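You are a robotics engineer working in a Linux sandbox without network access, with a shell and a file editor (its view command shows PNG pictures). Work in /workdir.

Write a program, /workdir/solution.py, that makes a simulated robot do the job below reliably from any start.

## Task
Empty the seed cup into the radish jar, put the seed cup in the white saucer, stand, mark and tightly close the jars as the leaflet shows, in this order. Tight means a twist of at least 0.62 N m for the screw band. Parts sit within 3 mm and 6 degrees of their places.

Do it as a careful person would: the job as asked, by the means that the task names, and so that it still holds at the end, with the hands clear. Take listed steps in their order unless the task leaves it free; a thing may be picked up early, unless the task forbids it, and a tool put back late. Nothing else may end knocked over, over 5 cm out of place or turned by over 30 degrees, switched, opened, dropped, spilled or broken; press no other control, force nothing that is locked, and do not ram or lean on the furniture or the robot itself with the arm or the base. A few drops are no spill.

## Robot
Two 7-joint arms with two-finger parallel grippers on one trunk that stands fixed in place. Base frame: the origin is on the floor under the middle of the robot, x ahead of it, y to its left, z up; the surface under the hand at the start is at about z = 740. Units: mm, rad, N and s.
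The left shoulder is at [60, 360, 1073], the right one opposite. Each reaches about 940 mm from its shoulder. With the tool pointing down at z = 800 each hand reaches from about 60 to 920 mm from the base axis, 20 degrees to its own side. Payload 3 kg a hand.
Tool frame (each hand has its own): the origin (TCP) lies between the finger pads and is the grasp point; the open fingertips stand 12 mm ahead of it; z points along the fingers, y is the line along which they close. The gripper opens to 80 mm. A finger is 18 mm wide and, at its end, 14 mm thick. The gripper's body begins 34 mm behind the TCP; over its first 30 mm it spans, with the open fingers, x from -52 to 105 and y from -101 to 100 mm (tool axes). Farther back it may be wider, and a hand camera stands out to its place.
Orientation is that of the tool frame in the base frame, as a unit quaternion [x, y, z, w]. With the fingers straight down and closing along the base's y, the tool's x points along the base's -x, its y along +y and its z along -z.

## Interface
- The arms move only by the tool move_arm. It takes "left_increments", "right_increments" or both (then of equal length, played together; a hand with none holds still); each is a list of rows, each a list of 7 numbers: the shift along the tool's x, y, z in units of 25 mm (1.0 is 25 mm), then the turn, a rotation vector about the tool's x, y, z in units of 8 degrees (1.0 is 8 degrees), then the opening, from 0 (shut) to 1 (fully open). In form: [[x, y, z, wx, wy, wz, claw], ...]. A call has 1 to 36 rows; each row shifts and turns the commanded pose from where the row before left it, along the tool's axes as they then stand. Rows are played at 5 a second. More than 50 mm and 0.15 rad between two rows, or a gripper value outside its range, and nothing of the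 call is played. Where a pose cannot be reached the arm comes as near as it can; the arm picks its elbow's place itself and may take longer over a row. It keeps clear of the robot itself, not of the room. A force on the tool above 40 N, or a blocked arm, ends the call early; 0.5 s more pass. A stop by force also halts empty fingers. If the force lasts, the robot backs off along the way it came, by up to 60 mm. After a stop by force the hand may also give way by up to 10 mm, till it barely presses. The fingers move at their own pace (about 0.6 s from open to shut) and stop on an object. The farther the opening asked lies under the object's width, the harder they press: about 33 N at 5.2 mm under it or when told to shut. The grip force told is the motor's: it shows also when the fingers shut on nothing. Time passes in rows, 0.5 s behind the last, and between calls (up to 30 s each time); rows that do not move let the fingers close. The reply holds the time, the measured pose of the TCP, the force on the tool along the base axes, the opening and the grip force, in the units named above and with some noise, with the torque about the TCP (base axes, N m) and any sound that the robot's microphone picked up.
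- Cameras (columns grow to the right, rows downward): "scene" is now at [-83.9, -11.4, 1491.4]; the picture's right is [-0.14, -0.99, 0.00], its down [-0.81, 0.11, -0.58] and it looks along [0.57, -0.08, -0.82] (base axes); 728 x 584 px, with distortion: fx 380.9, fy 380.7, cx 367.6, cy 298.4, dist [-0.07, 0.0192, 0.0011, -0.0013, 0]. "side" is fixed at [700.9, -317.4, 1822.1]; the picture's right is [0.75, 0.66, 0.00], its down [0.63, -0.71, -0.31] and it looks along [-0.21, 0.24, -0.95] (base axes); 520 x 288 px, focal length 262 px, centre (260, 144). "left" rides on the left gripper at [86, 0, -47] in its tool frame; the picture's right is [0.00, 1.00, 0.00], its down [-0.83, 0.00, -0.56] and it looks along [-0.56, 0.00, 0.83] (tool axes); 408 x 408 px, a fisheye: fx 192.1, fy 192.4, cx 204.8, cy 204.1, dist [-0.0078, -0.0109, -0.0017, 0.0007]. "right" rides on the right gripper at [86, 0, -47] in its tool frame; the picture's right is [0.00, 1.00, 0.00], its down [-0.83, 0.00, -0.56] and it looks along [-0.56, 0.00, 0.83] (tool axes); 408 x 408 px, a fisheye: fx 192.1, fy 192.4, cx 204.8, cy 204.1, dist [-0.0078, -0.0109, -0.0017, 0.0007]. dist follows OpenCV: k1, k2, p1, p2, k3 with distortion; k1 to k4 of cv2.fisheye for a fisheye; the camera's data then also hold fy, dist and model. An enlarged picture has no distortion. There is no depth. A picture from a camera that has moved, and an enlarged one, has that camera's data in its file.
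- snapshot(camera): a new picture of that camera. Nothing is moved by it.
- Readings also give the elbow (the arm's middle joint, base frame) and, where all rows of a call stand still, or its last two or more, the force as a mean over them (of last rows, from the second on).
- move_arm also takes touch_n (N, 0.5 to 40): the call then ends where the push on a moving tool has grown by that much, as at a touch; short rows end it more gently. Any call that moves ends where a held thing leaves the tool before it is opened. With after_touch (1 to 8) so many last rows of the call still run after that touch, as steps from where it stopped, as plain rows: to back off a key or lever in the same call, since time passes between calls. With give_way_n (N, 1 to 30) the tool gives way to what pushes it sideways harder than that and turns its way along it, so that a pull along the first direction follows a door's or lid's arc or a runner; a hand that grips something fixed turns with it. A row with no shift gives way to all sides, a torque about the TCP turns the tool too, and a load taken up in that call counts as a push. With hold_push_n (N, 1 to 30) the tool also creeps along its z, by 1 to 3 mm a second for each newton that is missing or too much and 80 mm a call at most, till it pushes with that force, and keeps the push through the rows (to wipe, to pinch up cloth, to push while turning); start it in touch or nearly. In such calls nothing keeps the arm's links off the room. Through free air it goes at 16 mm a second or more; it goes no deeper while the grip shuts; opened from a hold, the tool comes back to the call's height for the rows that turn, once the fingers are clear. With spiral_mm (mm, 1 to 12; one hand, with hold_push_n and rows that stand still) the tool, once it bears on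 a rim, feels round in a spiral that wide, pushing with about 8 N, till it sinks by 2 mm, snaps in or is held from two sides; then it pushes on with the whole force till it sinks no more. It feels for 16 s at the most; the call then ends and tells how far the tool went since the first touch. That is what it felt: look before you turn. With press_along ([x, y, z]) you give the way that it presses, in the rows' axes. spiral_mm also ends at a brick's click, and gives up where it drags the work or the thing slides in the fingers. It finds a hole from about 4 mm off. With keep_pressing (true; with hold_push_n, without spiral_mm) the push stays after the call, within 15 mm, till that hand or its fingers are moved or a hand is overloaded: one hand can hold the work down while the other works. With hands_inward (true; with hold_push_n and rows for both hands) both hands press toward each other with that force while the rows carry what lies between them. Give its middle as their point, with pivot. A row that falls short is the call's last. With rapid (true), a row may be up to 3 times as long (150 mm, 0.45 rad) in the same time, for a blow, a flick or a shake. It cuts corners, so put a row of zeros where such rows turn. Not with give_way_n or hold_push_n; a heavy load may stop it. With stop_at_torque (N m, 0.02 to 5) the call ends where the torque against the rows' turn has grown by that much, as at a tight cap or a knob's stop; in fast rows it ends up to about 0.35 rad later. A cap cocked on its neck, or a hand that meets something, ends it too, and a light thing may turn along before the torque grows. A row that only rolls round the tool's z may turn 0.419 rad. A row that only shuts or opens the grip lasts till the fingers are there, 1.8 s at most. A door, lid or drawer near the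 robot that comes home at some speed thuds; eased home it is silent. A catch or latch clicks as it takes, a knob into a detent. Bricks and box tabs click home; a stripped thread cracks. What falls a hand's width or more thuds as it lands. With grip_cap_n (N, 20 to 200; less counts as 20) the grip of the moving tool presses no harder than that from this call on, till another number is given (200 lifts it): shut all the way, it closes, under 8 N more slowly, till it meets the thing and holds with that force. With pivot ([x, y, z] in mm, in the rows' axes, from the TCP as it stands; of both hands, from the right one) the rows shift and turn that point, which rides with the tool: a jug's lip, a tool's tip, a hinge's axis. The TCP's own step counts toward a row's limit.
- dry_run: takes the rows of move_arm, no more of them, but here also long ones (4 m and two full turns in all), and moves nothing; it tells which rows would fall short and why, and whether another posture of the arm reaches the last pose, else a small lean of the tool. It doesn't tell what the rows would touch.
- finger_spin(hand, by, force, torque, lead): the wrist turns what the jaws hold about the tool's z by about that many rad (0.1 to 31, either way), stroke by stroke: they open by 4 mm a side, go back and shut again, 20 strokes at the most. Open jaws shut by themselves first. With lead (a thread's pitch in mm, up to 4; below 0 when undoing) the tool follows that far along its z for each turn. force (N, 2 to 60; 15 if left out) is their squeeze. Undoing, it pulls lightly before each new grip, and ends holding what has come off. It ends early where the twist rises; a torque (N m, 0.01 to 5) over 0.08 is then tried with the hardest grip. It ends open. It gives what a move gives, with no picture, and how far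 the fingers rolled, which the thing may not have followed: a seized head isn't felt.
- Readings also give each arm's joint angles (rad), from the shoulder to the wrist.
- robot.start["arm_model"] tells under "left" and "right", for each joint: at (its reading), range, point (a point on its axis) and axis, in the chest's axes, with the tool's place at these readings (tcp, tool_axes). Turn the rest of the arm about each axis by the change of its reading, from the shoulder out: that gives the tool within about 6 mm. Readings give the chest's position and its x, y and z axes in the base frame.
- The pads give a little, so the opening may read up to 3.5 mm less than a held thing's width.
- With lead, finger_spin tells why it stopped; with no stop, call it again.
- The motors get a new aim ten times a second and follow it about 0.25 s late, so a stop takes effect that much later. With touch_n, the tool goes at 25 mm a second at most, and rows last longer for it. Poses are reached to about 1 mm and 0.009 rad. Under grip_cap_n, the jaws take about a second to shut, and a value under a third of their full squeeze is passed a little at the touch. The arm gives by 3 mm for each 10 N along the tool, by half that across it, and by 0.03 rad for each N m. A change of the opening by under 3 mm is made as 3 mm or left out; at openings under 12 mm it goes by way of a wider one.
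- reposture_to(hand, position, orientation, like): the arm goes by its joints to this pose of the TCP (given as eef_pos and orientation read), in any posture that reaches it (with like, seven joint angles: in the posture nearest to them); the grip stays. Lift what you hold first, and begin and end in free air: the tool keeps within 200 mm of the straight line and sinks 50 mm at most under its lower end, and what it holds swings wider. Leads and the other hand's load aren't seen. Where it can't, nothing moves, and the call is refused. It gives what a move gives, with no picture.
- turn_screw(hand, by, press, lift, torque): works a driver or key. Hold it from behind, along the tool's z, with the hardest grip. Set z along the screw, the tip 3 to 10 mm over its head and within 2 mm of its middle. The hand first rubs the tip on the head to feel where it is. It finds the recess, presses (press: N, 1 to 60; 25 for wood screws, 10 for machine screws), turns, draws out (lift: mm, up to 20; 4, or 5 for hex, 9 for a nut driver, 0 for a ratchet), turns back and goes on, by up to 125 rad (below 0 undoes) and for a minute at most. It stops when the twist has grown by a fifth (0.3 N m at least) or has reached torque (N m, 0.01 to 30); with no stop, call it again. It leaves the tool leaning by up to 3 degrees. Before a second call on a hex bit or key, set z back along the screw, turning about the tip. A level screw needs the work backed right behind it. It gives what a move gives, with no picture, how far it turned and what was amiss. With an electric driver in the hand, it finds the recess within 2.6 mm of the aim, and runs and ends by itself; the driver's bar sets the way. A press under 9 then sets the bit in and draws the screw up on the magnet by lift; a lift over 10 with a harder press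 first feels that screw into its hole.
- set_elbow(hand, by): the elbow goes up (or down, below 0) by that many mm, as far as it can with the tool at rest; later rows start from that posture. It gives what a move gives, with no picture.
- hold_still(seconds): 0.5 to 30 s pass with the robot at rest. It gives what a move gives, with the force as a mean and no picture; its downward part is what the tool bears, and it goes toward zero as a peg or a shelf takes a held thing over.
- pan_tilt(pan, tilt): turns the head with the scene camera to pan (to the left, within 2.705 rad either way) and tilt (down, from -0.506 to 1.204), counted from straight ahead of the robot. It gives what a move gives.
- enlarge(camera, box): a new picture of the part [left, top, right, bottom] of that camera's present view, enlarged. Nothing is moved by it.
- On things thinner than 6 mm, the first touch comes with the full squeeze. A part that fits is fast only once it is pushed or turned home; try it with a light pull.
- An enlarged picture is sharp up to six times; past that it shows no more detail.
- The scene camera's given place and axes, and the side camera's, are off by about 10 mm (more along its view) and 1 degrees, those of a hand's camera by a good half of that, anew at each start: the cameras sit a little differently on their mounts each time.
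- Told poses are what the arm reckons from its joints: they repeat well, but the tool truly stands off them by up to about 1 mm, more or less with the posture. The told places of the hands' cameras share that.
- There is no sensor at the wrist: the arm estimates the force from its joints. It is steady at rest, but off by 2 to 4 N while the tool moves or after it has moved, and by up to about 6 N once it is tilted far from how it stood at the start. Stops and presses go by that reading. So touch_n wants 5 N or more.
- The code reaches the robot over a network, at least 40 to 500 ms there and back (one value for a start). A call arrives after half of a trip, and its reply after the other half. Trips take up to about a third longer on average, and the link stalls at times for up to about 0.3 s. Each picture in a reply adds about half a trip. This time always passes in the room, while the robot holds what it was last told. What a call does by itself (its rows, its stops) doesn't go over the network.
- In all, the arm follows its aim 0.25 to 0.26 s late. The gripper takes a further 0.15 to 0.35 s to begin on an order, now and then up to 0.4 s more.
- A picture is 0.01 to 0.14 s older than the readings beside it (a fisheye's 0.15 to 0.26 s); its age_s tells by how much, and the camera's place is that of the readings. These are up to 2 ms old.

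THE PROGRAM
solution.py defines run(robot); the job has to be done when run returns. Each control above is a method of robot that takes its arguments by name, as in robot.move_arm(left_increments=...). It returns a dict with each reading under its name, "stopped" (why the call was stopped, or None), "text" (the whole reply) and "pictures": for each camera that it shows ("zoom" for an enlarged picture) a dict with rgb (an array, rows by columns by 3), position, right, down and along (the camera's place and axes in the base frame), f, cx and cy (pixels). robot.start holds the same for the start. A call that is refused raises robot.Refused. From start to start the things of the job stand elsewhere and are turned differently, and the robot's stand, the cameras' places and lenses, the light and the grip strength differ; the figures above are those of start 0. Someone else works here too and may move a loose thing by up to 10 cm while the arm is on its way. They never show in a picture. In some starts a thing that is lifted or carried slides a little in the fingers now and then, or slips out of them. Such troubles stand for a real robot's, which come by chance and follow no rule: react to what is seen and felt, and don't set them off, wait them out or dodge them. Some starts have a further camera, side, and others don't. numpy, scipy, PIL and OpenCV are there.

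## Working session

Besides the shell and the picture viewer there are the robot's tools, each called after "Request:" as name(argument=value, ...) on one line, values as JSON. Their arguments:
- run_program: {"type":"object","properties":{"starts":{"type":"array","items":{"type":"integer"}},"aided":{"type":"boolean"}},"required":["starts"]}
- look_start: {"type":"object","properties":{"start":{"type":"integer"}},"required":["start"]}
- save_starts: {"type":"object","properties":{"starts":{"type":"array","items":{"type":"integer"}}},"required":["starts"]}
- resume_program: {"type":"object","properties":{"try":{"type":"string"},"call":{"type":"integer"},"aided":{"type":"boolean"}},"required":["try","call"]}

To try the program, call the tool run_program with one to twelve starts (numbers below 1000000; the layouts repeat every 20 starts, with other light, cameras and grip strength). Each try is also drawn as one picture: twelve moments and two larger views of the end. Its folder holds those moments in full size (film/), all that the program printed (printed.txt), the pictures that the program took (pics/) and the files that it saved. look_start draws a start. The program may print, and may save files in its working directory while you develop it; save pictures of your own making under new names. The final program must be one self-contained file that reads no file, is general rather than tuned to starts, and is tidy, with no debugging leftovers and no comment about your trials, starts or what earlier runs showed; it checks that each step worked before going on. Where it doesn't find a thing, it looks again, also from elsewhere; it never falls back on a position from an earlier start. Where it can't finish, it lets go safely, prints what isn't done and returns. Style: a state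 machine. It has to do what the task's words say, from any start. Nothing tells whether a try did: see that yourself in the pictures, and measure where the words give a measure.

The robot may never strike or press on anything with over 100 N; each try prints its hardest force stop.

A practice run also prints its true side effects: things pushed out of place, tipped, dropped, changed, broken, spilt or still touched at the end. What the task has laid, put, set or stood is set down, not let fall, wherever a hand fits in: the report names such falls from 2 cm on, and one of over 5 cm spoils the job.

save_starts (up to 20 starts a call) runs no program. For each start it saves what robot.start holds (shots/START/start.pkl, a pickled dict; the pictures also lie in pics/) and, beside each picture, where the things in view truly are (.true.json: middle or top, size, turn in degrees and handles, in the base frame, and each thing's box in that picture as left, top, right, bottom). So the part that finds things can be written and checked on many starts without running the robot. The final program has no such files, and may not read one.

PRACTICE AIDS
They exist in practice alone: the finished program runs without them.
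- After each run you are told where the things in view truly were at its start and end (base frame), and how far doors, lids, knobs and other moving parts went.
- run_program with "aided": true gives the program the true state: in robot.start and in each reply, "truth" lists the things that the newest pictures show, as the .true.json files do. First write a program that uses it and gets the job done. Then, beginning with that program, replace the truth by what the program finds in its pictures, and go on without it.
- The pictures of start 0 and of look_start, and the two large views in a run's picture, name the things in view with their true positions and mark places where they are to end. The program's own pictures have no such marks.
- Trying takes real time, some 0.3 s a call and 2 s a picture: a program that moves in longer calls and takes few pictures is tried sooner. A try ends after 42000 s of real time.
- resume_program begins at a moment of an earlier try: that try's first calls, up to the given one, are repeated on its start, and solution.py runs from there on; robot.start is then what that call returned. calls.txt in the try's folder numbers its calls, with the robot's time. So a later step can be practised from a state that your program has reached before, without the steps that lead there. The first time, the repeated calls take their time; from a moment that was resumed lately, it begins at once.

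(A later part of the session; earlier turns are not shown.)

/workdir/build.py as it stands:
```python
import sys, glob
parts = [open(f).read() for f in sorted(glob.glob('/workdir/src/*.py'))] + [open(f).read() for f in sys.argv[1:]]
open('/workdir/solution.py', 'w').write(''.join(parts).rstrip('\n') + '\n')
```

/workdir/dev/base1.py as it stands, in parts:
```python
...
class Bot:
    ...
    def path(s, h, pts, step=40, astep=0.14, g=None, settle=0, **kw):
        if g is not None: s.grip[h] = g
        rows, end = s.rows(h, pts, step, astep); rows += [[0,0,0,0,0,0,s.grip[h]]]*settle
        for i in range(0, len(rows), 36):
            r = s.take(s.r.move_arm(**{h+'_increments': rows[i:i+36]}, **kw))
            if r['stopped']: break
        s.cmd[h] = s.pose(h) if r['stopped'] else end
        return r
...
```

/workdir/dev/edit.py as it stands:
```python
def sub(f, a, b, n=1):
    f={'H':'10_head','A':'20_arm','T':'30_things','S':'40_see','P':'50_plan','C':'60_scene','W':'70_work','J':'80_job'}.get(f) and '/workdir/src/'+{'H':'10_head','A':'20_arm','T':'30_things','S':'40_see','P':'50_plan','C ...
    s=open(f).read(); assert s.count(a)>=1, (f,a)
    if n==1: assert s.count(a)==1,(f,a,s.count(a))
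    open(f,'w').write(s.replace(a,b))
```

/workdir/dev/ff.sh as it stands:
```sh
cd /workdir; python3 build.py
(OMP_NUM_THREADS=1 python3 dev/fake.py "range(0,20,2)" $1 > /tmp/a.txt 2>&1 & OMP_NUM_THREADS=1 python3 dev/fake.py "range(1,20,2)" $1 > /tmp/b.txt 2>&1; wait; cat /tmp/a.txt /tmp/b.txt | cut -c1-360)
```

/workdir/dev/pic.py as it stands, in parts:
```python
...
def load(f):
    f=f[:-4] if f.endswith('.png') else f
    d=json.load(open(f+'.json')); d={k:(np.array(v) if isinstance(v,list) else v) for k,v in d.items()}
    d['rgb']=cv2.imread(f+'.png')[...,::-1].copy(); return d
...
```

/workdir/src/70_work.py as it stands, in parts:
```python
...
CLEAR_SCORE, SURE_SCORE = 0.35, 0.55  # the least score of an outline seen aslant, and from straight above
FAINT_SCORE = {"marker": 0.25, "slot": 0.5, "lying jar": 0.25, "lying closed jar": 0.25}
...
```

Request:
run_program(starts=[100,101,103], aided=true)

```text
start 100: the program ran to its end; ended at 1507 s after 911 calls; force stops 0; side effects: none; picture: runs/048_start100/film.png
truly, at the start (base frame, mm): seed cup middle [577.0, 205.0, 763.0], turned -165.0 degrees; radish jar middle [665.0, 206.0, 798.0], turned -93.0 degrees; cup saucer top [623.0, 370.0, 750.0], turned 101.0 degrees; wooden jar stand middle [697.0, -4.0, 757.0], turned -82.0 degrees; radish marker middle [745.0, -395.0, 770.0], turned -90.0 degrees; sprouting screen middle [545.0, -227.0, 752.0], turned -90.0 degrees; mung jar middle [775.0, 306.0, 798.0], turned -93.0 degrees; mung marker middle [745.0, -235.0, 770.0], turned -90.0 degrees; sprouting screen middle [532.0, -308.0, 752.0], turned -18.0 degrees; lentil jar middle [560.0, 81.0, 792.0], turned 84.0 degrees; lentil marker middle [745.0, -315.0,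 770.0], turned -90.0 degrees; sprouting screen middle [514.0, -426.0, 752.0], turned -171.0 degrees; screw band middle [640.0, -227.0, 756.0], turned 90.0 degrees; screw band middle [694.0, -339.0, 756.0], turned 178.0 degrees; screw band middle [617.0, -395.0, 756.0], turned 173.0 degrees; jar board middle [661.0, 295.0, 745.0], turned -88.0 degrees
truly, at the end (base frame, mm): seed cup middle [623.0, 371.0, 767.0], turned -74.0 degrees; radish jar middle [701.0, 87.0, 804.0], turned -31.0 degrees; cup saucer top [623.0, 370.0, 750.0], turned 101.0 degrees; wooden jar stand middle [685.0, 0.0, 757.0], turned -90.0 degrees; radish marker middle [740.0, -395.0, 792.0], turned -90.0 degrees; sprouting screen middle [701.0, 86.0, 857.0], turned 58.0 degrees; mung jar middle [700.0, 1.0, 804.0], turned -34.0 degrees; mung marker middle [745.0, -234.0, 770.0], turned -90.0 degrees; sprouting screen middle [700.0, 1.0, 857.0], turned 27.0 degrees; lentil jar middle [699.0, -87.0, 804.0], turned 147.0 degrees; lentil marker middle [745.0, -314.0, 770.0], turned -90.0 degrees; sprouting screen middle [698.0, -87.0, 857.0], turned -110.0 degrees; screw band middle [701.0, 87.0, 856.0], turned 172.0 degrees; screw band middle [699.0, -87.0, 856.0], turned 168.0 degrees; screw band middle [700.0, 1.0, 856.0], turned -120.0 degrees; white saucer middle [623.0, 370.0, 753.0], turned 101.0 degrees
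Trying to put a screen on the radish jar: no screen is seen where it was
Trying to mark the radish jar: the right fingers are 0 mm apart, not on the radish marker
Trying to mark the radish jar: no marker is seen where it was
Trying to mark the radish jar: no marker is seen where it was
Trying to recover: no lying marker is seen where it was
Trying to recover: no lying marker is seen where it was
Trying to mark the radish jar: no marker is seen where it was
Trying to recover: no lying marker is seen where it was
Trying to recover: no lying marker is seen where it was
Trying to recover: no lying marker is seen where it was
Trying to mark the radish jar: no marker is seen where it was
Trying to recover: no lying marker is seen where it was
Trying to recover: no lying marker is seen where it was
Trying to recover: no lying marker is seen where it was
Not done: mark the radish jar; mark the mung jar; mark the lentil jar; tighten the radish jar; tighten the mung jar; tighten the lentil jar; check the radish ma

start 101: the program ran to its end; ended at 1530 s after 995 calls; force stops 0; side effects: none; picture: runs/048_start101/film.png
truly, at the start (base frame, mm): seed cup middle [541.0, 193.0, 763.0], turned 171.0 degrees; radish jar middle [675.0, 238.0, 798.0], turned 23.0 degrees; cup saucer top [559.0, 321.0, 750.0], turned 70.0 degrees; wooden jar stand middle [615.0, -37.0, 757.0], turned 14.0 degrees; radish marker middle [695.0, -395.0, 770.0], turned -90.0 degrees; sprouting screen middle [492.0, -208.0, 752.0], turned -81.0 degrees; mung jar middle [709.0, 391.0, 798.0], turned -18.0 degrees; mung marker middle [695.0, -235.0, 770.0], turned -90.0 degrees; sprouting screen middle [495.0, -315.0, 752.0], turned -90.0 degrees; lentil jar middle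 [516.0, 104.0, 792.0], turned 85.0 degrees; lentil marker middle [695.0, -315.0, 770.0], turned -90.0 degrees; sprouting screen middle [518.0, -404.0, 752.0], turned -19.0 degrees; screw band middle [590.0, -227.0, 756.0], turned 90.0 degrees; screw band middle [606.0, -315.0, 756.0], turned -50.0 degrees; screw band middle [607.0, -405.0, 756.0], turned 90.0 degrees
truly, at the end (base frame, mm): seed cup middle [559.0, 321.0, 767.0], turned -85.0 degrees; radish jar middle [531.0, 6.0, 804.0], turned 83.0 degrees; cup saucer top [559.0, 321.0, 750.0], turned 70.0 degrees; wooden jar stand middle [610.0, -30.0, 757.0], turned -15.0 degrees; radish marker middle [621.0, -404.0, 748.0], turned -90.0 degrees; sprouting screen middle [696.0, -39.0, 857.0], turned -29.0 degrees; mung jar middle [613.0, -16.0, 804.0], turned 93.0 degrees; mung marker middle [695.0, -235.0, 770.0], turned -90.0 degrees; sprouting screen middle [613.0, -15.0, 857.0], turned -27.0 degrees; lentil jar middle [697.0, -39.0, 804.0], turned 74.0 degrees; lentil marker middle [695.0, -315.0, 770.0], turned -90.0 degrees; sprouting screen middle [531.0, 6.0, 857.0], turned 72.0 degrees; screw band middle [531.0, 6.0, 856.0], turned 158.0 degrees; screw band middle [613.0, -16.0, 856.0], turned 103.0 degrees; screw band middle [697.0, -39.0, 856.0], turned 167.0 degrees; white saucer middle [559.0, 321.0, 753.0], turned 70.0 degrees
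Trying to put the seed cup in the saucer: the cup is not in the middle of the saucer
Trying to mark the radish jar: the right fingers are 0 mm apart, not on the radish marker
Trying to mark the radish jar: no marker is seen where it was
Trying to mark the radish jar: no marker is seen where it was
Trying to recover: the right fingers are 0 mm apart, not on the radish lying marker
Trying to recover: the right fingers are 0 mm apart, not on the radish lying marker
Trying to recover: the right fingers are 0 mm apart, not on the radish lying marker
Trying to recover: the right fingers are 0 mm apart, not on the radish lying marker
Trying to mark the radish jar: the right fingers are 0 mm apart, not on the radish marker
Trying to mark the radish jar: the right fingers are 0 mm apart, not on the radish marker
Trying to mark the radish jar: the right fingers are 0 mm apart, not on the radish marker
Trying to mark the radish jar: the right fingers are 0 mm apart, not on the radish marker
Trying to mark the radish jar: the right fingers are 0 mm apart, not on the radish marker
Not done: mark the radish jar; mark the mung jar; mark the lentil jar; tighten the radish jar; tighten the mung jar; tighten the lentil jar; check the radish ma

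start 103: the program ran to its end; ended at 1611 s after 1193 calls; force stops 0; side effects: none; picture: runs/048_start103/film.png
truly, at the start (base frame, mm): seed cup middle [545.0, 193.0, 763.0], turned -65.0 degrees; radish jar middle [686.0, 295.0, 798.0], turned -87.0 degrees; cup saucer top [543.0, 341.0, 750.0], turned -87.0 degrees; wooden jar stand middle [572.0, 3.0, 757.0], turned -180.0 degrees; radish marker middle [695.0, -371.0, 770.0], turned -87.0 degrees; sprouting screen middle [486.0, -214.0, 752.0], turned -87.0 degrees; mung jar middle [649.0, 390.0, 798.0], turned 158.0 degrees; mung marker middle [686.0, -211.0, 770.0], turned -87.0 degrees; sprouting screen middle [491.0, -302.0, 752.0], turned -87.0 degrees; lentil jar middle [638.0, 204.0, 798.0], turned 21.0 degrees; lentil marker middle [691.0, -291.0, 770.0], turned -87.0 degrees; sprouting screen middle [496.0, -390.0, 752.0], turned -87.0 degrees; screw band middle [626.0, -218.0, 756.0], turned -165.0 degrees; screw band middle [586.0, -297.0, 756.0], turned 93.0 degrees; screw band middle [650.0, -382.0, 756.0], turned 10.0 degrees; jar board middle [616.0, 291.0, 745.0], turned -87.0 degrees
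truly, at the end (base frame, mm): seed cup middle [543.0, 341.0, 767.0], turned -91.0 degrees; radish jar middle [530.0, 72.0, 804.0], turned -23.0 degrees; cup saucer top [543.0, 341.0, 750.0], turned -87.0 degrees; wooden jar stand middle [580.0, 0.0, 757.0], turned -45.0 degrees; radish marker middle [705.0, -428.0, 762.0], turned -86.0 degrees; sprouting screen middle [592.0, 10.0, 857.0], turned 125.0 degrees; mung jar middle [591.0, 11.0, 804.0], turned -73.0 degrees; mung marker middle [686.0, -211.0, 770.0], turned -87.0 degrees; sprouting screen middle [648.0, -52.0, 857.0], turned 39.0 degrees; lentil jar middle [649.0, -52.0, 804.0], turned 87.0 degrees; lentil marker middle [691.0, -291.0, 770.0], turned -87.0 degrees; sprouting screen middle [531.0, 72.0, 857.0], turned 5.0 degrees; screw band middle [591.0, 11.0, 856.0], turned 86.0 degrees; screw band middle [530.0, 72.0, 856.0], turned -116.0 degrees; screw band middle [649.0, -52.0, 856.0], turned 11.0 degrees; white saucer middle [543.0, 341.0, 753.0], turned -87.0 degrees
Trying to put a band on the mung jar: the band stops 12 mm over its seat
Trying to mark the radish jar: the right fingers are 0 mm apart, not on the radish marker
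Trying to mark the radish jar: no marker is seen where it was
Trying to recover: no lying marker is seen where it was
Trying to recover: no lying marker is seen where it was
Trying to recover: no lying marker is seen where it was
Trying to mark the radish jar: no marker is seen where it was
Trying to mark the radish jar: the right fingers are 1 mm apart, not on the radish marker
Trying to mark the radish jar: no marker is seen where it was
Trying to recover: no lying marker is seen where it was
Trying to mark the radish jar: the right fingers are 25 mm apart, not on the radish marker
Trying to mark the radish jar: the right hand has no free way to the radish marker
Trying to mark the radish jar: the right hand has no free way to the radish marker
Not done: mark the radish jar; mark the mung jar; mark the lentil jar; tighten the radish jar; tighten the mung jar; tighten the lentil jar; check the radish ma
```

```bash
cd /workdir; for s in 100 101 103; do echo == $s; awk '/TEST DROP/{f=1} f' runs/048_start$s/log.txt | grep -v overlook | cut -c1-170 | head -42; done
```

```text
== 100
[590 981s]   TEST DROP radish marker
[591 981s] [('radish marker', [740.0, -395.0, 792.0], 1)]
[597 994s]    over radish marker yaw 0 own [ 102.9 -319.9] dz -48.9 tilt 0 gap 0.3 grip 0.0
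Trying to mark the radish jar: the right fingers are 0 mm apart, not on the radish marker
[604 1005s] mark the radish jar
[607 1014s]   sight marker h 194 aside 1 score 0.09 [643.3  90.8] moved [0.6 4.6] dz -23.8 err [-101.7  324.8] tilt 0
[610 1017s]   sight slot h 194 aside 1 score 0.73 [643.3  86.1] moved [ 0.6 -0.1] dz -2.4 err None tilt None
[613 1022s]   sight marker h 195 aside 0 score 0.19 [ 743.5 -404.2] moved [-17.8   3. ] dz -55.6 err [ 3.5 -9.2] tilt 1
Trying to mark the radish jar: no marker is seen where it was
[621 1036s]   sight marker h 195 aside 0 score 0.20 [ 743.3 -404.2] moved [-17.9   3. ] dz -54.4 err [ 3.3 -9.2] tilt 1
[645 1076s] mark the radish jar
[648 1080s]   sight marker h 196 aside 2 score 0.09 [643.5  89.5] moved [0.8 3.3] dz -21.9 err [-101.5  323.5] tilt 0
[651 1083s]   sight slot h 196 aside 3 score 0.71 [643.5  86.1] moved [ 0.8 -0.1] dz -2.3 err None tilt None
[654 1090s]   sight marker h 195 aside 1 score 0.18 [ 744.4 -408.8] moved [-16.8  -1.5] dz -8.0 err [  4.4 -13.8] tilt 1
Trying to mark the radish jar: no marker is seen where it was
[662 1104s]   sight marker h 196 aside 0 score 0.18 [ 743.8 -409.1] moved [-17.5  -1.8] dz -3.7 err [  3.8 -14.1] tilt 1
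[675 1125s]   sight lying marker h 205 aside 1 score 0.41 [ 739.8 -414.3] moved [-12.9  -1.2] dz -20.3 err [ -0.2 -19.3] tilt 1
Trying to recover: no lying marker is seen where it was
[684 1141s]   sight marker h 196 aside 1 score 0.18 [ 743.4 -408.7] moved [-17.9  -1.4] dz -4.2 err [  3.4 -13.7] tilt 1
[696 1160s]   sight lying marker h 194 aside 2 score 0.29 [718.9 118.7] moved [-0.3 -5.8] dz 5.2 err [-26.1 352.7] tilt 0
Trying to recover: no lying marker is seen where it was
[705 1177s]   sight marker h 194 aside 1 score 0.20 [ 743.5 -404.6] moved [-17.8   2.6] dz -56.3 err [ 3.5 -9.6] tilt 1
[729 1215s] mark the radish jar
[732 1219s]   sight marker h 197 aside 2 score 0.09 [643.5  87.2] moved [0.8 1. ] dz -21.9 err [-101.5  321.2] tilt 0
[735 1222s]   sight slot h 197 aside 2 score 0.72 [643.6  86.1] moved [ 0.9 -0.1] dz -1.7 err None tilt None
[738 1228s]   sight marker h 196 aside 1 score 0.19 [ 743.3 -408.5] moved [-18.   -1.3] dz -8.0 err [  3.3 -13.5] tilt 1
Trying to mark the radish jar: no marker is seen where it was
[746 1241s]   sight marker h 196 aside 0 score 0.19 [ 742.6 -408.2] moved [-18.7  -1. ] dz -12.9 err [  2.6 -13.2] tilt 1
[762 1265s]   sight lying marker h 194 aside 2 score 0.28 [718.9 118.7] moved [-0.3 -5.8] dz 5.6 err [-26.1 352.7] tilt 0
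Trying to recover: no lying marker is seen where it was
[771 1282s]   sight marker h 194 aside 1 score 0.20 [ 743.6 -404.2] moved [-17.7   3. ] dz -53.8 err [ 3.6 -9.2] tilt 1
[783 1299s]   sight lying marker h 195 aside 0 score 0.29 [719.1 118.8] moved [-0.1 -5.7] dz 3.7 err [-25.9 352.8] tilt 0
Trying to recover: no lying marker is seen where it was
[792 1315s]   sight marker h 194 aside 1 score 0.19 [ 743.8 -404.1] moved [-17.5   3.2] dz -54.7 err [ 3.8 -9.1] tilt 1
[804 1332s]   sight lying marker h 196 aside 2 score 0.28 [718.9 118.9] moved [-0.3 -5.6] dz 5.2 err [-26.1 352.9] tilt 0
Trying to recover: no lying marker is seen where it was
[813 1349s]   sight marker h 194 aside 1 score 0.19 [ 743.4 -404.3] moved [-17.9   2.9] dz -53.6 err [ 3.4 -9.3] tilt 1
[837 1387s] mark the radish jar
[840 1390s]   sight marker h 196 aside 2 score 0.09 [643.3  86.3] moved [0.6 0.1] dz -21.6 err [-101.7  320.3] tilt 0
[843 1393s]   sight slot h 196 aside 2 score 0.71 [643.5  86.1] moved [ 0.8 -0.1] dz -2.1 err None tilt None
[846 1400s]   sight marker h 195 aside 1 score 0.18 [ 744.3 -408.4] moved [-17.   -1.2] dz -9.6 err [  4.3 -13.4] tilt 1
Trying to mark the radish jar: no marker is seen where it was
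== 101
[525 875s]   TEST DROP radish marker
[526 875s] [('radish marker', [621.0, -406.0, 748.0], 90)]
[532 887s]    over radish marker yaw 75 own [-135.2 -220.3] dz -48.8 tilt 0 gap 0.0 grip 0.0
Trying to mark the radish jar: the right fingers are 0 mm apart, not on the radish marker
[553 912s] mark the radish jar
[556 917s]   sight marker h 194 aside 1 score 0.07 [516.3 -49. ] moved [1.5 0.1] dz -25.4 err [-178.7  186. ] tilt 0
[559 920s]   sight slot h 194 aside 1 score 0.66 [515.2 -48.4] moved [0.4 0.7] dz 1.1 err None tilt None
[562 924s]   sight marker h 196 aside 1 score 0.17 [ 695.3 -409.2] moved [  0.7 -13.7] dz -17.0 err [74.3 -3.2] tilt 90
Trying to mark the radish jar: no marker is seen where it was
[584 951s]   sight marker h 195 aside 1 score 0.32 [ 699.5 -396.4] moved [ 4.9 -0.9] dz -370.4 err [78.5  9.6] tilt 90
[584 951s] mark the radish jar
[587 956s]   sight marker h 195 aside 0 score 0.06 [521. -50.] moved [ 6.2 -0.9] dz -12.5 err [-174.  185.] tilt 0
[590 958s]   sight slot h 195 aside 0 score 0.65 [515.4 -48.7] moved [0.5 0.4] dz 0.7 err None tilt None
[593 963s]   sight marker h 196 aside 0 score 0.17 [ 695.2 -410.1] moved [ -4.2 -13.7] dz -3.8 err [74.2 -4.1] tilt 90
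Trying to mark the radish jar: no marker is seen where it was
[615 990s]   sight marker h 195 aside 0 score 0.14 [ 695.7 -409.2] moved [ -3.8 -12.8] dz -8.1 err [74.7 -3.2] tilt 90
[627 1006s]   sight lying marker h 199 aside 1 score 0.80 [ 630.6 -406.7] moved [-0.  -0.3] dz 0.5 err [ 9.6 -0.7] tilt 90
Trying to recover: the right fingers are 0 mm apart, not on the radish lying marker
[661 1057s]   sight marker h 195 aside 1 score 0.24 [ 617.6 -422.1] moved [-13.1 -15.3] dz -9.1 err [ -3.4 -16.1] tilt 90
[673 1073s]   sight lying marker h 199 aside 1 score 0.80 [ 630.6 -406.4] moved [0. 1.] dz 0.0 err [ 9.6 -0.4] tilt 90
Trying to recover: the right fingers are 0 mm apart, not on the radish lying marker
[707 1124s]   sight marker h 194 aside 1 score 0.24 [ 617.6 -421.7] moved [-13.  -15.3] dz -8.9 err [ -3.4 -15.7] tilt 90
[719 1141s]   sight lying marker h 198 aside 1 score 0.79 [ 630.8 -406.4] moved [ 0.2 -0. ] dz 1.9 err [ 9.8 -0.4] tilt 90
Trying to recover: the right fingers are 0 mm apart, not on the radish lying marker
[753 1192s]   sight marker h 195 aside 2 score 0.25 [ 617.5 -421.8] moved [-13.3 -15.3] dz -7.3 err [ -3.5 -15.8] tilt 90
[765 1208s]   sight lying marker h 199 aside 2 score 0.80 [ 630.8 -406.3] moved [0.2 0.1] dz 1.3 err [ 9.8 -0.3] tilt 90
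Trying to recover: the right fingers are 0 mm apart, not on the radish lying marker
[799 1258s]   sight marker h 194 aside 2 score 0.37 [ 642.  -404.6] moved [11.1  1.7] dz -45.4 err [21.  -0.6] tilt 90
[802 1261s]   sight marker h 194 aside 1 score 0.44 [ 641.7 -404.4] moved [-0.3  0.2] dz -45.0 err [20.7 -0.4] tilt 90
[802 1261s] mark the radish jar
[805 1265s]   sight marker h 195 aside 3 score 0.07 [513.6 -48.3] moved [-1.2  0.9] dz -20.1 err [-181.4  186.7] tilt 0
[808 1268s]   sight slot h 195 aside 3 score 0.66 [515.  -48.6] moved [0.1 0.5] dz 0.2 err None tilt None
[811 1273s]   sight marker h 195 aside 3 score 0.29 [ 641.  -401.5] moved [-0.7  2.9] dz -12.1 err [20.   2.5] tilt 90
Trying to mark the radish jar: the right fingers are 0 mm apart, not on the radish marker
[840 1317s] mark the radish jar
[843 1322s]   sight marker h 193 aside 1 score 0.07 [515.4 -48.6] moved [0.6 0.5] dz -23.5 err [-179.6  186.4] tilt 0
[846 1324s]   sight slot h 194 aside 1 score 0.66 [515.3 -48.6] moved [0.5 0.6] dz -0.7 err None tilt None
[849 1329s]   sight marker h 195 aside 1 score 0.41 [ 641.6 -404.2] moved [ 0.6 -2.8] dz -45.1 err [20.6 -0.2] tilt 90
Trying to mark the radish jar: the right fingers are 0 mm apart, not on the radish marker
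[878 1369s] mark the radish jar
[881 1373s]   sight marker h 195 aside 1 score 0.07 [514.2 -48.3] moved [-0.6  0.8] dz -28.1 err [-180.8  186.7] tilt 0
[884 1376s]   sight slot h 195 aside 1 score 0.65 [515.1 -48.2] moved [0.3 0.9] dz 0.5 err None tilt None
== 103
[684 988s]   TEST DROP radish marker
[685 988s] [('radish marker', [706.0, -437.0, 762.0], 90)]
[693 1006s]    over radish marker yaw 45 own [ -32.2 -311.1] dz -49.5 tilt 0 gap 0.0 grip 0.0
Trying to mark the radish jar: the right fingers are 0 mm apart, not on the radish marker
[714 1030s] mark the radish jar
[717 1034s]   sight marker h 197 aside 0 score 0.08 [488.5  32.2] moved [0.  2.3] dz -9.7 err [-197.5  243.2] tilt 0
[720 1037s]   sight slot h 197 aside 0 score 0.70 [488.8  32. ] moved [0.2 2.1] dz 2.5 err None tilt None
[723 1041s]   sight marker h 196 aside 1 score 0.16 [ 694.8 -374.3] moved [ 0.4 -3.2] dz 12.3 err [-11.2  62.7] tilt 90
Trying to mark the radish jar: no marker is seen where it was
[745 1068s]   sight marker h 197 aside 1 score 0.14 [ 695.6 -385.3] moved [  1.3 -14.2] dz 9.8 err [-10.4  51.7] tilt 90
[771 1102s]   sight lying marker h 196 aside 1 score 0.23 [ 723.7 -409. ] moved [0.7 4. ] dz 3.9 err [17.7 28. ] tilt 90
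Trying to recover: no lying marker is seen where it was
[793 1127s]   sight marker h 196 aside 1 score 0.13 [ 683.4 -392.5] moved [-10.9 -21.4] dz 10.7 err [-22.6  44.5] tilt 90
[820 1164s]   sight lying marker h 201 aside 1 score 0.29 [ 689.8 -435.2] moved [ 0.8 -4.2] dz 14.9 err [-16.2   1.8] tilt 90
Trying to recover: no lying marker is seen where it was
[842 1187s]   sight marker h 195 aside 1 score 0.14 [ 693.9 -356.1] moved [-0.4 15. ] dz 17.2 err [  2.9 -65.1] tilt 0
[854 1204s]   sight lying marker h 201 aside 1 score 0.29 [ 691.3 -434.9] moved [ 2.4 -4.2] dz 0.0 err [-14.7   2.1] tilt 90
Trying to recover: no lying marker is seen where it was
[877 1228s]   sight marker h 195 aside 0 score 0.14 [ 695.2 -384.8] moved [  0.9 -13.7] dz -6.9 err [-10.8  52.2] tilt 90
[901 1259s] mark the radish jar
[904 1262s]   sight marker h 196 aside 1 score 0.08 [483.7  36.5] moved [-4.8  6.6] dz -10.5 err [-202.3  247.5] tilt 0
[907 1264s]   sight slot h 196 aside 1 score 0.72 [488.8  31.8] moved [0.2 2. ] dz 1.1 err None tilt None
[910 1269s]   sight marker h 195 aside 0 score 0.29 [ 697.  -383.2] moved [  2.7 -12. ] dz -53.5 err [-9.  53.8] tilt 90
[913 1271s]   sight marker h 195 aside 1 score 0.24 [ 696.1 -381.3] moved [-1.   1.8] dz -52.8 err [-9.9 55.7] tilt 90
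Trying to mark the radish jar: no marker is seen where it was
[936 1298s]   sight marker h 195 aside 1 score 0.16 [ 692.6 -341. ] moved [-1.7 30.1] dz -1.6 err [  1.6 -50. ] tilt 0
[960 1328s] mark the radish jar
[963 1331s]   sight marker h 197 aside 1 score 0.07 [489.3  31.2] moved [0.7 1.4] dz -8.7 err [-196.7  242.2] tilt 0
[966 1334s]   sight slot h 197 aside 1 score 0.71 [488.8  32. ] moved [0.2 2.1] dz 2.5 err None tilt None
[969 1338s]   sight marker h 194 aside 1 score 0.28 [ 696.6 -383.4] moved [  2.3 -12.3] dz -54.8 err [-9.4 53.6] tilt 90
[972 1340s]   sight marker h 194 aside 1 score 0.26 [ 696.4 -381.2] moved [-0.2  2.2] dz -52.5 err [-9.6 55.8] tilt 90
Trying to mark the radish jar: the right fingers are 1 mm apart, not on the radish marker
[1001 1380s] mark the radish jar
[1004 1385s]   sight marker h 197 aside 1 score 0.08 [489.   31.3] moved [0.4 1.4] dz -7.9 err [-197.   242.3] tilt 0
[1007 1388s]   sight slot h 198 aside 1 score 0.70 [489.   31.9] moved [0.5 2. ] dz 1.3 err None tilt None
[1010 1393s]   sight marker h 195 aside 1 score 0.11 [ 695.  -375.7] moved [-1.4  5.5] dz 8.2 err [-11.   61.3] tilt 90
Trying to mark the radish jar: no marker is seen where it was
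[1033 1418s]   sight marker h 194 aside 1 score 0.24 [ 705.6 -425.2] moved [  9.3 -44.1] dz -51.1 err [-0.4 11.8] tilt 90
[1045 1434s]   sight lying marker h 194 aside 1 score 0.22 [ 724.2 -408.3] moved [0.3 4.4] dz 16.6 err [18.2 28.7] tilt 90
Trying to recover: no lying marker is seen where it was
[1067 1458s]   sight marker h 195 aside 1 score 0.22 [ 706.8 -428.4] moved [ 10.5 -47.3] dz -84.5 err [0.8 8.6] tilt 90
[1091 1490s] mark the radish jar
```

```bash
cd /workdir; cat dev/views.py; cat > /tmp/v.py <<'E'
import sys; sys.path.insert(0,'/workdir/dev'); sys.path.insert(0,'/workdir')
import pickle, numpy as np, cv2
def views(run):
    out=[]
    with open(f'/workdir/runs/{run}/views.pkl','rb') as f:
        while True:
            try: out.append(pickle.load(f))
            except EOFError: return out
ims=[]
for run,ns in (('048_start100',(613,675)),('048_start101',(562,584,627)),('048_start103',(723,820,1033))):
    for v in views(run):
        if v['n'] in ns and v['tag']=='sight':
            im=cv2.resize(v['pic']['rgb'],(360,360)); cv2.putText(im,f"{run[-3:]} {v['n']} {v['kind']}",(4,16),0,0.5,(255,255,0),1); ims.append(im)
while len(ims)%4: ims.append(ims[0]*0)
cv2.imwrite('/workdir/pics/m48.png',np.vstack([np.hstack(ims[i:i+4]) for i in range(0,len(ims),4)])[...,::-1])
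E
python3 /tmp/v.py
```

```text
import pickle, glob, numpy as np, cv2
def views(run):
    out=[]
    with open(f'/workdir/runs/{run}/views.pkl','rb') as f:
        while True:
            try: out.append(pickle.load(f))
            except EOFError: return out
def sheet(items, name, cols, size=240):
    tiles=[]
    for label,rgb in items:
        t=cv2.resize(np.ascontiguousarray(rgb[...,::-1]),(size,size),interpolation=cv2.INTER_AREA)
        cv2.putText(t,label,(3,14),0,0.45,(0,0,0),3); cv2.putText(t,label,(3,14),0,0.45,(255,255,255),1); tiles.append(t)
    while len(tiles)%cols: tiles.append(np.zeros_like(tiles[0]))
    cv2.imwrite(f'/workdir/pics/{name}.png',np.vstack([np.hstack(tiles[k:k+cols]) for k in range(0,len(tiles),cols)]))
```

View /workdir/pics/m48.png

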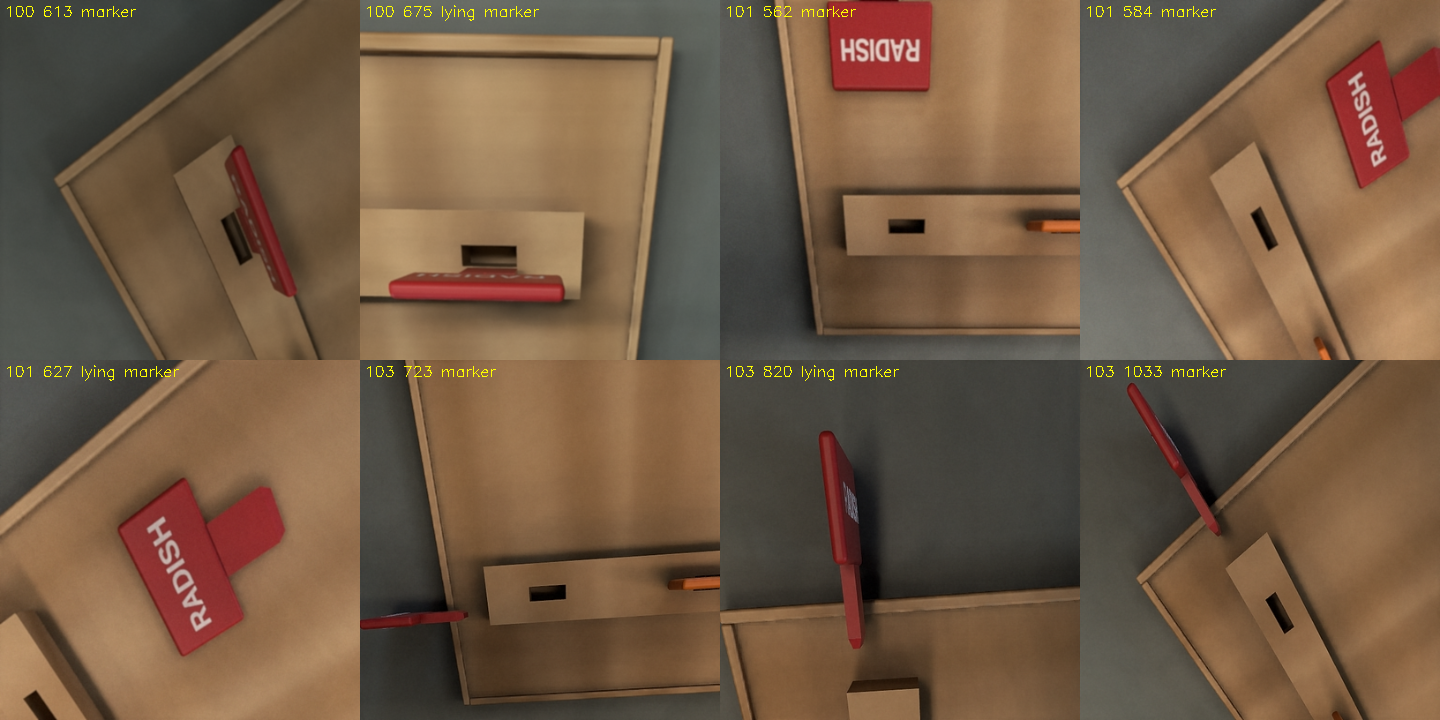

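```bash
cd /workdir; grep -H -i -E "fingers are [0-9]+ mm apart|left the tool|leaves the tool|slipped|has slid" runs/0[0-3]*/printed.txt runs/04[0-3]*/printed.txt 2>/dev/null | sed 's/runs\///; s/\/printed.txt//' | cut -c1-150 | grep -v "^02[1-9]\|^03[0-3]" | head -50; ls runs | grep -c start; awk '/TEST DROP/{f=1} f' runs/048_start101/log.txt | sed -n 15,22p | cut -c1-200; sed -n 628,642p runs/048_start101/calls.txt | cut -c1-220
```

```text
015_start41:Trying to stand the mung jar: the left fingers are 0 mm apart, not on the mung jar
015_start44:Trying to tighten the lentil jar: the right fingers are 48 mm apart, not on the band
015_start44:Trying to tighten the lentil jar: the right fingers are 48 mm apart, not on the band
015_start44:Trying to tighten the lentil jar: the right fingers are 48 mm apart, not on the band
019_start46:Trying to bring the stand within reach: the left hand was stopped in row 5 (left hand): the held thing left the tool; the commanded pose i
019_start46:Trying to stand the radish jar: the left hand was stopped in row 5 (left hand): the held thing left the tool; the commanded pose is now th
019_start46:Trying to put a band on the lentil jar: the right hand was stopped in row 14 (right hand): the held thing left the tool; the commanded pos
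019_start47:Trying to put a band on the lentil jar: the right hand was stopped in row 9 (right hand): the held thing left the tool; the commanded pose
019_start48:Trying to stand the mung jar: the left hand was stopped in row 1 (left hand): the held thing left the tool; the commanded pose is now the 
020_start53:Trying to bring the stand within reach: the left hand was stopped in row 4 (left hand): the held thing left the tool; the commanded pose i
020_start53:Trying to bring the stand within reach: the left hand was stopped in row 5 (left hand): the held thing left the tool; the commanded pose i
020_start53:Trying to put a band on the radish jar: the right fingers are 0 mm apart, not on the band
020_start53:Trying to put a band on the radish jar: the right fingers are 0 mm apart, not on the band
020_start53:Trying to put a band on the radish jar: the right fingers are 0 mm apart, not on the band
020_start53:Trying to put a band on the radish jar: the right fingers are 0 mm apart, not on the band
034_start58:Trying to put a band on the lentil jar: the right hand was stopped in row 6 (right hand): the held thing left the tool; the commanded pose
034_start59:Trying to tighten the mung jar: the right hand was stopped in row 4 (right hand): the held thing left the tool; the commanded pose is now 
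034_start69:Trying to bring the stand within reach: the left hand was stopped in row 7 (left hand): the held thing left the tool; the commanded pose i
034_start69:Trying to stand the radish jar: the left hand was stopped in row 3 (left hand): the held thing left the tool; the commanded pose is now th
036_start70:Trying to put a screen on the radish jar: the right hand was stopped in row 17 (right hand): the held thing left the tool; the commanded p
036_start71:Trying to mark the lentil jar: the right hand was stopped in row 2 (right hand): the held thing left the tool; the commanded pose is now t
036_start71:Trying to mark the lentil jar: the right fingers are 0 mm apart, not on the lentil marker
036_start71:Trying to mark the lentil jar: the right hand was stopped in row 2 (right hand): the held thing left the tool; the commanded pose is now t
036_start72:Trying to check the lentil marker: the right hand was stopped in row 1 (right hand): the held thing left the tool; the commanded pose is n
036_start72:Trying to check the lentil marker: the right hand was stopped in row 1 (right hand): the held thing left the tool; the commanded pose is n
036_start74:Trying to stand the radish jar back: the right fingers are 0 mm apart, not on the radish closed jar
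036_start78:Trying to stand the mung jar: the left hand was stopped in row 4 (left hand): the held thing left the tool; the commanded pose is now the 
036_start79:Trying to mark the radish jar: the right hand was stopped in row 4 (right hand): the held thing left the tool; the commanded pose is now t
036_start80:Trying to stand the radish jar: the left hand was stopped in row 1 (left hand): the held thing left the tool; the commanded pose is now th
036_start81:Trying to put a band on the mung jar: the right hand was stopped in row 8 (right hand): the held thing left the tool; the commanded pose i
039_start74:open R [ 623.3   -0.  1087.9] 0.0 25.6 [ 1.  -0.2 -1.7] 0.0 L 79.9 [1.7 2.5 2.1] 0.01 [] stopped in row 1 (right hand): the held thing lef
043_start80:Trying to recover: the right hand was stopped in row 18 (right hand): the held thing left the tool; the commanded pose is now the measured
83
[584 951s] mark the radish jar
[587 956s]   sight marker h 195 aside 0 score 0.06 [521. -50.] moved [ 6.2 -0.9] dz -12.5 err [-174.  185.] tilt 0
[590 958s]   sight slot h 195 aside 0 score 0.65 [515.4 -48.7] moved [0.5 0.4] dz 0.7 err None tilt None
[593 963s]   sight marker h 196 aside 0 score 0.17 [ 695.2 -410.1] moved [ -4.2 -13.7] dz -3.8 err [74.2 -4.1] tilt 90
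Trying to mark the radish jar: no marker is seen where it was
[598 969s]   overlook left
[605 979s]   overlook right
[615 990s]   sight marker h 195 aside 0 score 0.14 [ 695.7 -409.2] moved [ -3.8 -12.8] dz -8.1 err [74.7 -3.2] tilt 90
628 1008.9 s move_arm
629 1012.2 s move_arm
630 1018.2 s move_arm
631 1019.1 s move_arm
632 1019.9 s move_arm
633 1020.7 s move_arm
634 1021.6 s move_arm
635 1024.1 s move_arm
636 1024.9 s move_arm
637 1027.5 s move_arm
638 1028.6 s move_arm
639 1029.8 s move_arm
640 1031.0 s move_arm
641 1032.3 s move_arm
642 1035.7 s move_arm
```

```bash
cd /workdir/dev && python3 - <<'E'
from edit import sub
sub('W','''            if score < FAINT_SCORE.get(kind, SURE_SCORE):
                break''','''            if score < FAINT_SCORE.get(kind, SURE_SCORE) or abs(height - z) > 30:
                break''')
E
cd /workdir
cat dev/bands.py | head -30; python3 dev/bands.py 048 | cut -c1-330; grep -n -B12 -A12 "not in the middle" runs/048_start101/log.txt | cut -c1-170
```

```text
import sys,glob,re
for run in sorted(sum([glob.glob(f'/workdir/runs/{p}_start*') for p in sys.argv[1:]],[])):
    state='';seq=[];pre=''
    def flush():
        global seq,pre
        if seq: print(run[-11:],state[14:20],len(seq),pre,' '.join(f'{z:.0f}' for z in seq))
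        seq=[];pre=''
    for l in open(run+'/log.txt'):
        m=re.match(r'\[\d+ \d+s\] (\S.*)',l)
        if m or l.startswith('Try'): flush(); state=m.group(1) if m else ''; continue
        if 'put a band' in state:
            if 'landed' in l: seq.append(float(re.search(r'landed \[(.*)\]',l).group(1).split()[2]))
            if ' over ' in l: pre+=l.split('band',1)[1].split('gap')[0]
            if 'sight screen' in l and 'err [' in l: pre+=' serr '+l.split('err')[1].strip()
48_start100 the ra 10  serr [-0.2 -0.2] tilt 0 yaw 215 own [-0.8 -0.5] dz -7.8 tilt 0  12 12 12 12 5 5 5 5 5 -0
48_start100 the mu 10  serr [-0.4 -0.6] tilt 0 yaw 209 own [-0.9 -1.1] dz -8.0 tilt 0  9 7 7 7 9 10 7 7 4 1
48_start100 the le 5  serr [-0.5  0.2] tilt 0 yaw 203 own [-1.5 -1.5] dz -6.5 tilt 1  11 11 11 11 -1
48_start101 the ra 2  serr [0.1 0. ] tilt 0 yaw 218 own [-0.4 -0.3] dz -7.5 tilt 0  4 -0
48_start101 the mu 3  serr [-0.3 -0.1] tilt 0 yaw 212 own [ 0.4 -0.6] dz -6.9 tilt 1  4 4 -1
48_start101 the le 2  serr [-0.4 -0.2] tilt 0 yaw 207 own [-0.6 -0.1] dz -6.7 tilt 0  11 -1
48_start103 the ra 8  serr [-0.7 -0.9] tilt 0 yaw 223 own [1.5 0.1] dz -7.8 tilt 0  12 12 10 12 13 12 11 -0
48_start103 the mu 24  serr [-0.7 -0.6] tilt 0 yaw 215 own [-1.6 -0.4] dz -6.9 tilt 0  12 11 11 12 11 11 11 11 11 11 11 12 12 12 11 11 11 12 12 11 11 12 11 12
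48_start103 the mu 6  serr [-0.9 -0.6] tilt 0 yaw 215 own [-0.1  0.2] dz -8.2 tilt 0  11 12 12 5 5 -0
48_start103 the le 3  serr [-1.  -0.8] tilt 0 yaw 208 own [-1.4 -0.1] dz -6.9 tilt 0  12 12 -1
7-[36 83s]   sight cup h 114 aside 21 score 0.84 [538.2 193.4] moved [-1.8  0.7] dz -0.6 err [-2.8  0.4] tilt 0
8-[41 90s]    took cup yaw 120 own [ 0.6 -0.3] dz -6.7 tilt 0 gap 38.6 grip 17.0
9-[45 103s]   sight jar h 128 aside 12 score 0.60 [674.7 237.6] moved [ 0.9 -0.3] dz -4.4 err [-0.3 -0.4] tilt 0
10-[46 103s]   sight cup h 82 aside 21 score 0.83 [673.6 204.1] moved [-0.3 -2.2] dz 0.0 err [-0.4 -0.9] tilt 0
11-[53 128s]   seed left 0.0
12-[53 128s] put the seed cup in the saucer
13-[56 132s]   sight saucer h 200 aside 1 score 0.88 [558.5 321. ] moved [ 0.4 -0.1] dz 0.1 err [-0.5 -0. ] tilt None
14-[62 144s]   sight saucer h 126 aside 19 score 0.64 [558.  319.6] moved [-0.5 -1.3] dz -1.3 err [-1.  -1.4] tilt None
15-[63 144s]    over cup yaw -135 own [ 0.4 -0.2] dz -6.8 tilt 0 gap 38.6 grip 17.5
16-[64 149s]    landed [-0.9 -1.6 -0.5] 
17-[69 156s]   sight cup h 195 aside 0 score 0.86 [556.1 318.5] moved [-2.3 -2.5] dz 1.0 err [-0.9 -0.5] tilt 0
18-[70 156s]   sight saucer h 218 aside 4 score 0.87 [557.9 320.6] moved [1.7 2.2] dz 0.1 err [-1.1 -0.4] tilt None
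19:Trying to put the seed cup in the saucer: the cup is not in the middle of the saucer
20-[76 163s] put the seed cup in the saucer
21-[79 180s]   sight cup h 195 aside 1 score 0.85 [556.6 318.9] moved [0.5 0.4] dz 0.9 err [-0.4 -0.1] tilt 0
22-[80 180s]   sight saucer h 218 aside 1 score 0.86 [558.2 320.9] moved [1.6 2. ] dz 0.2 err [-0.8 -0.1] tilt None
23-[83 183s]   sight cup h 195 aside 0 score 0.85 [556.5 318.9] moved [-0.1  0.1] dz 0.7 err [-0.5 -0.1] tilt 0
24-[89 192s]   sight cup h 66 aside 83 score 0.81 [556.8 319.7] moved [0.3 0.8] dz 0.9 err [-0.2  0.7] tilt 0
25-[94 199s]    took cup yaw -60 own [0.1 0.2] dz -5.8 tilt 0 gap 38.6 grip 18.3
26-[97 203s]   sight saucer h 200 aside 1 score 0.88 [558.1 321. ] moved [-0.3  0.1] dz -0.2 err [-0.9  0. ] tilt None
27-[103 213s]   sight saucer h 78 aside 83 score 0.48 [558.3 321.8] moved [0.1 0.8] dz -1.1 err [-0.7  0.8] tilt None
28-[104 213s]    over cup yaw -60 own [0.1 0.4] dz -6.1 tilt 0 gap 38.6 grip 17.7
29-[105 218s]    landed [ 0.9 -0.1 -0.7] 
30-[110 223s]   sight cup h 195 aside 1 score 0.86 [558.1 321. ] moved [-0.  -0.1] dz 0.7 err [-0.9 -0. ] tilt 0
31-[111 223s]   sight saucer h 218 aside 1 score 0.87 [558.  321.1] moved [-0.1  0.1] dz 0.0 err [-1.   0.1] tilt None
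```

```bash
cd /workdir; timeout 500 bash dev/ff.sh 2>&1 | cut -c1-200 | tail -22; python3 build.py dev/log.py; rm -rf bak/src_v5; cp -r src bak/src_v5; df -h /workdir | tail -1; du -sh runs
```

```text
0 766s 455 calls cpu 7 stand ([697.0, -4.0], 8.0) -> [685.   0.] 0 [] Done.
2 717s 435 calls cpu 6 stand ([617.0, 8.0], 1.0) -> [617.   8.] 1 [] Done.
4 794s 469 calls cpu 8 stand ([620.0, 46.0], -117.0) -> [625.  45.] 0 [] Done.
6 750s 452 calls cpu 6 stand ([683.0, -16.0], -3.0) -> [655.   0.] 0 [] Done.
8 793s 467 calls cpu 11 stand ([794.0, 59.0], 96.0) -> [685.  30.] 15 [] Done.
10 776s 467 calls cpu 8 stand ([709.0, -9.0], 26.0) -> [670. -15.] 0 [] Done.
12 754s 452 calls cpu 6 stand ([614.0, 45.0], 5.0) -> [610.  60.] 0 [] Done.
14 792s 472 calls cpu 14 stand ([613.0, 60.0], 82.0) -> [613.  60.] 82 [] Done.
16 759s 453 calls cpu 7 stand ([705.0, 46.0], 176.0) -> [670.  45.] 45 [] Done.
18 781s 467 calls cpu 10 stand ([728.0, 39.0], -1.0) -> [685.  30.] 15 [] Done.
1 791s 469 calls cpu 11 stand ([615.0, -37.0], 104.0) -> [610. -30.] 75 [] Done.
3 759s 455 calls cpu 10 stand ([572.0, 3.0], -90.0) -> [580.   0.] 45 [] Done.
5 758s 454 calls cpu 14 stand ([556.0, -97.0], -90.0) -> [625. -45.] 0 [] Done.
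7 768s 455 calls cpu 6 stand ([601.0, -6.0], 141.0) -> [595.   0.] 90 [] Done.
9 761s 455 calls cpu 7 stand ([676.0, 48.0], -175.0) -> [670.  45.] 45 [] Done.
11 744s 452 calls cpu 6 stand ([643.0, -5.0], -16.0) -> [640.   0.] 0 [] Done.
13 760s 454 calls cpu 9 stand ([776.0, 0.0], -117.0) -> [685.   0.] 0 [] Done.
15 736s 440 calls cpu 6 stand ([552.0, -12.0], 88.0) -> [552. -12.] 88 [] Done.
17 763s 455 calls cpu 6 stand ([712.0, 35.0], -4.0) -> [670.  15.] 0 [] Done.
19 791s 469 calls cpu 18 stand ([598.0, -81.0], -113.0) -> [625. -45.] 0 [] Done.
/dev/vda        252G  2.8G   79G   4% /
1.3G	runs
```

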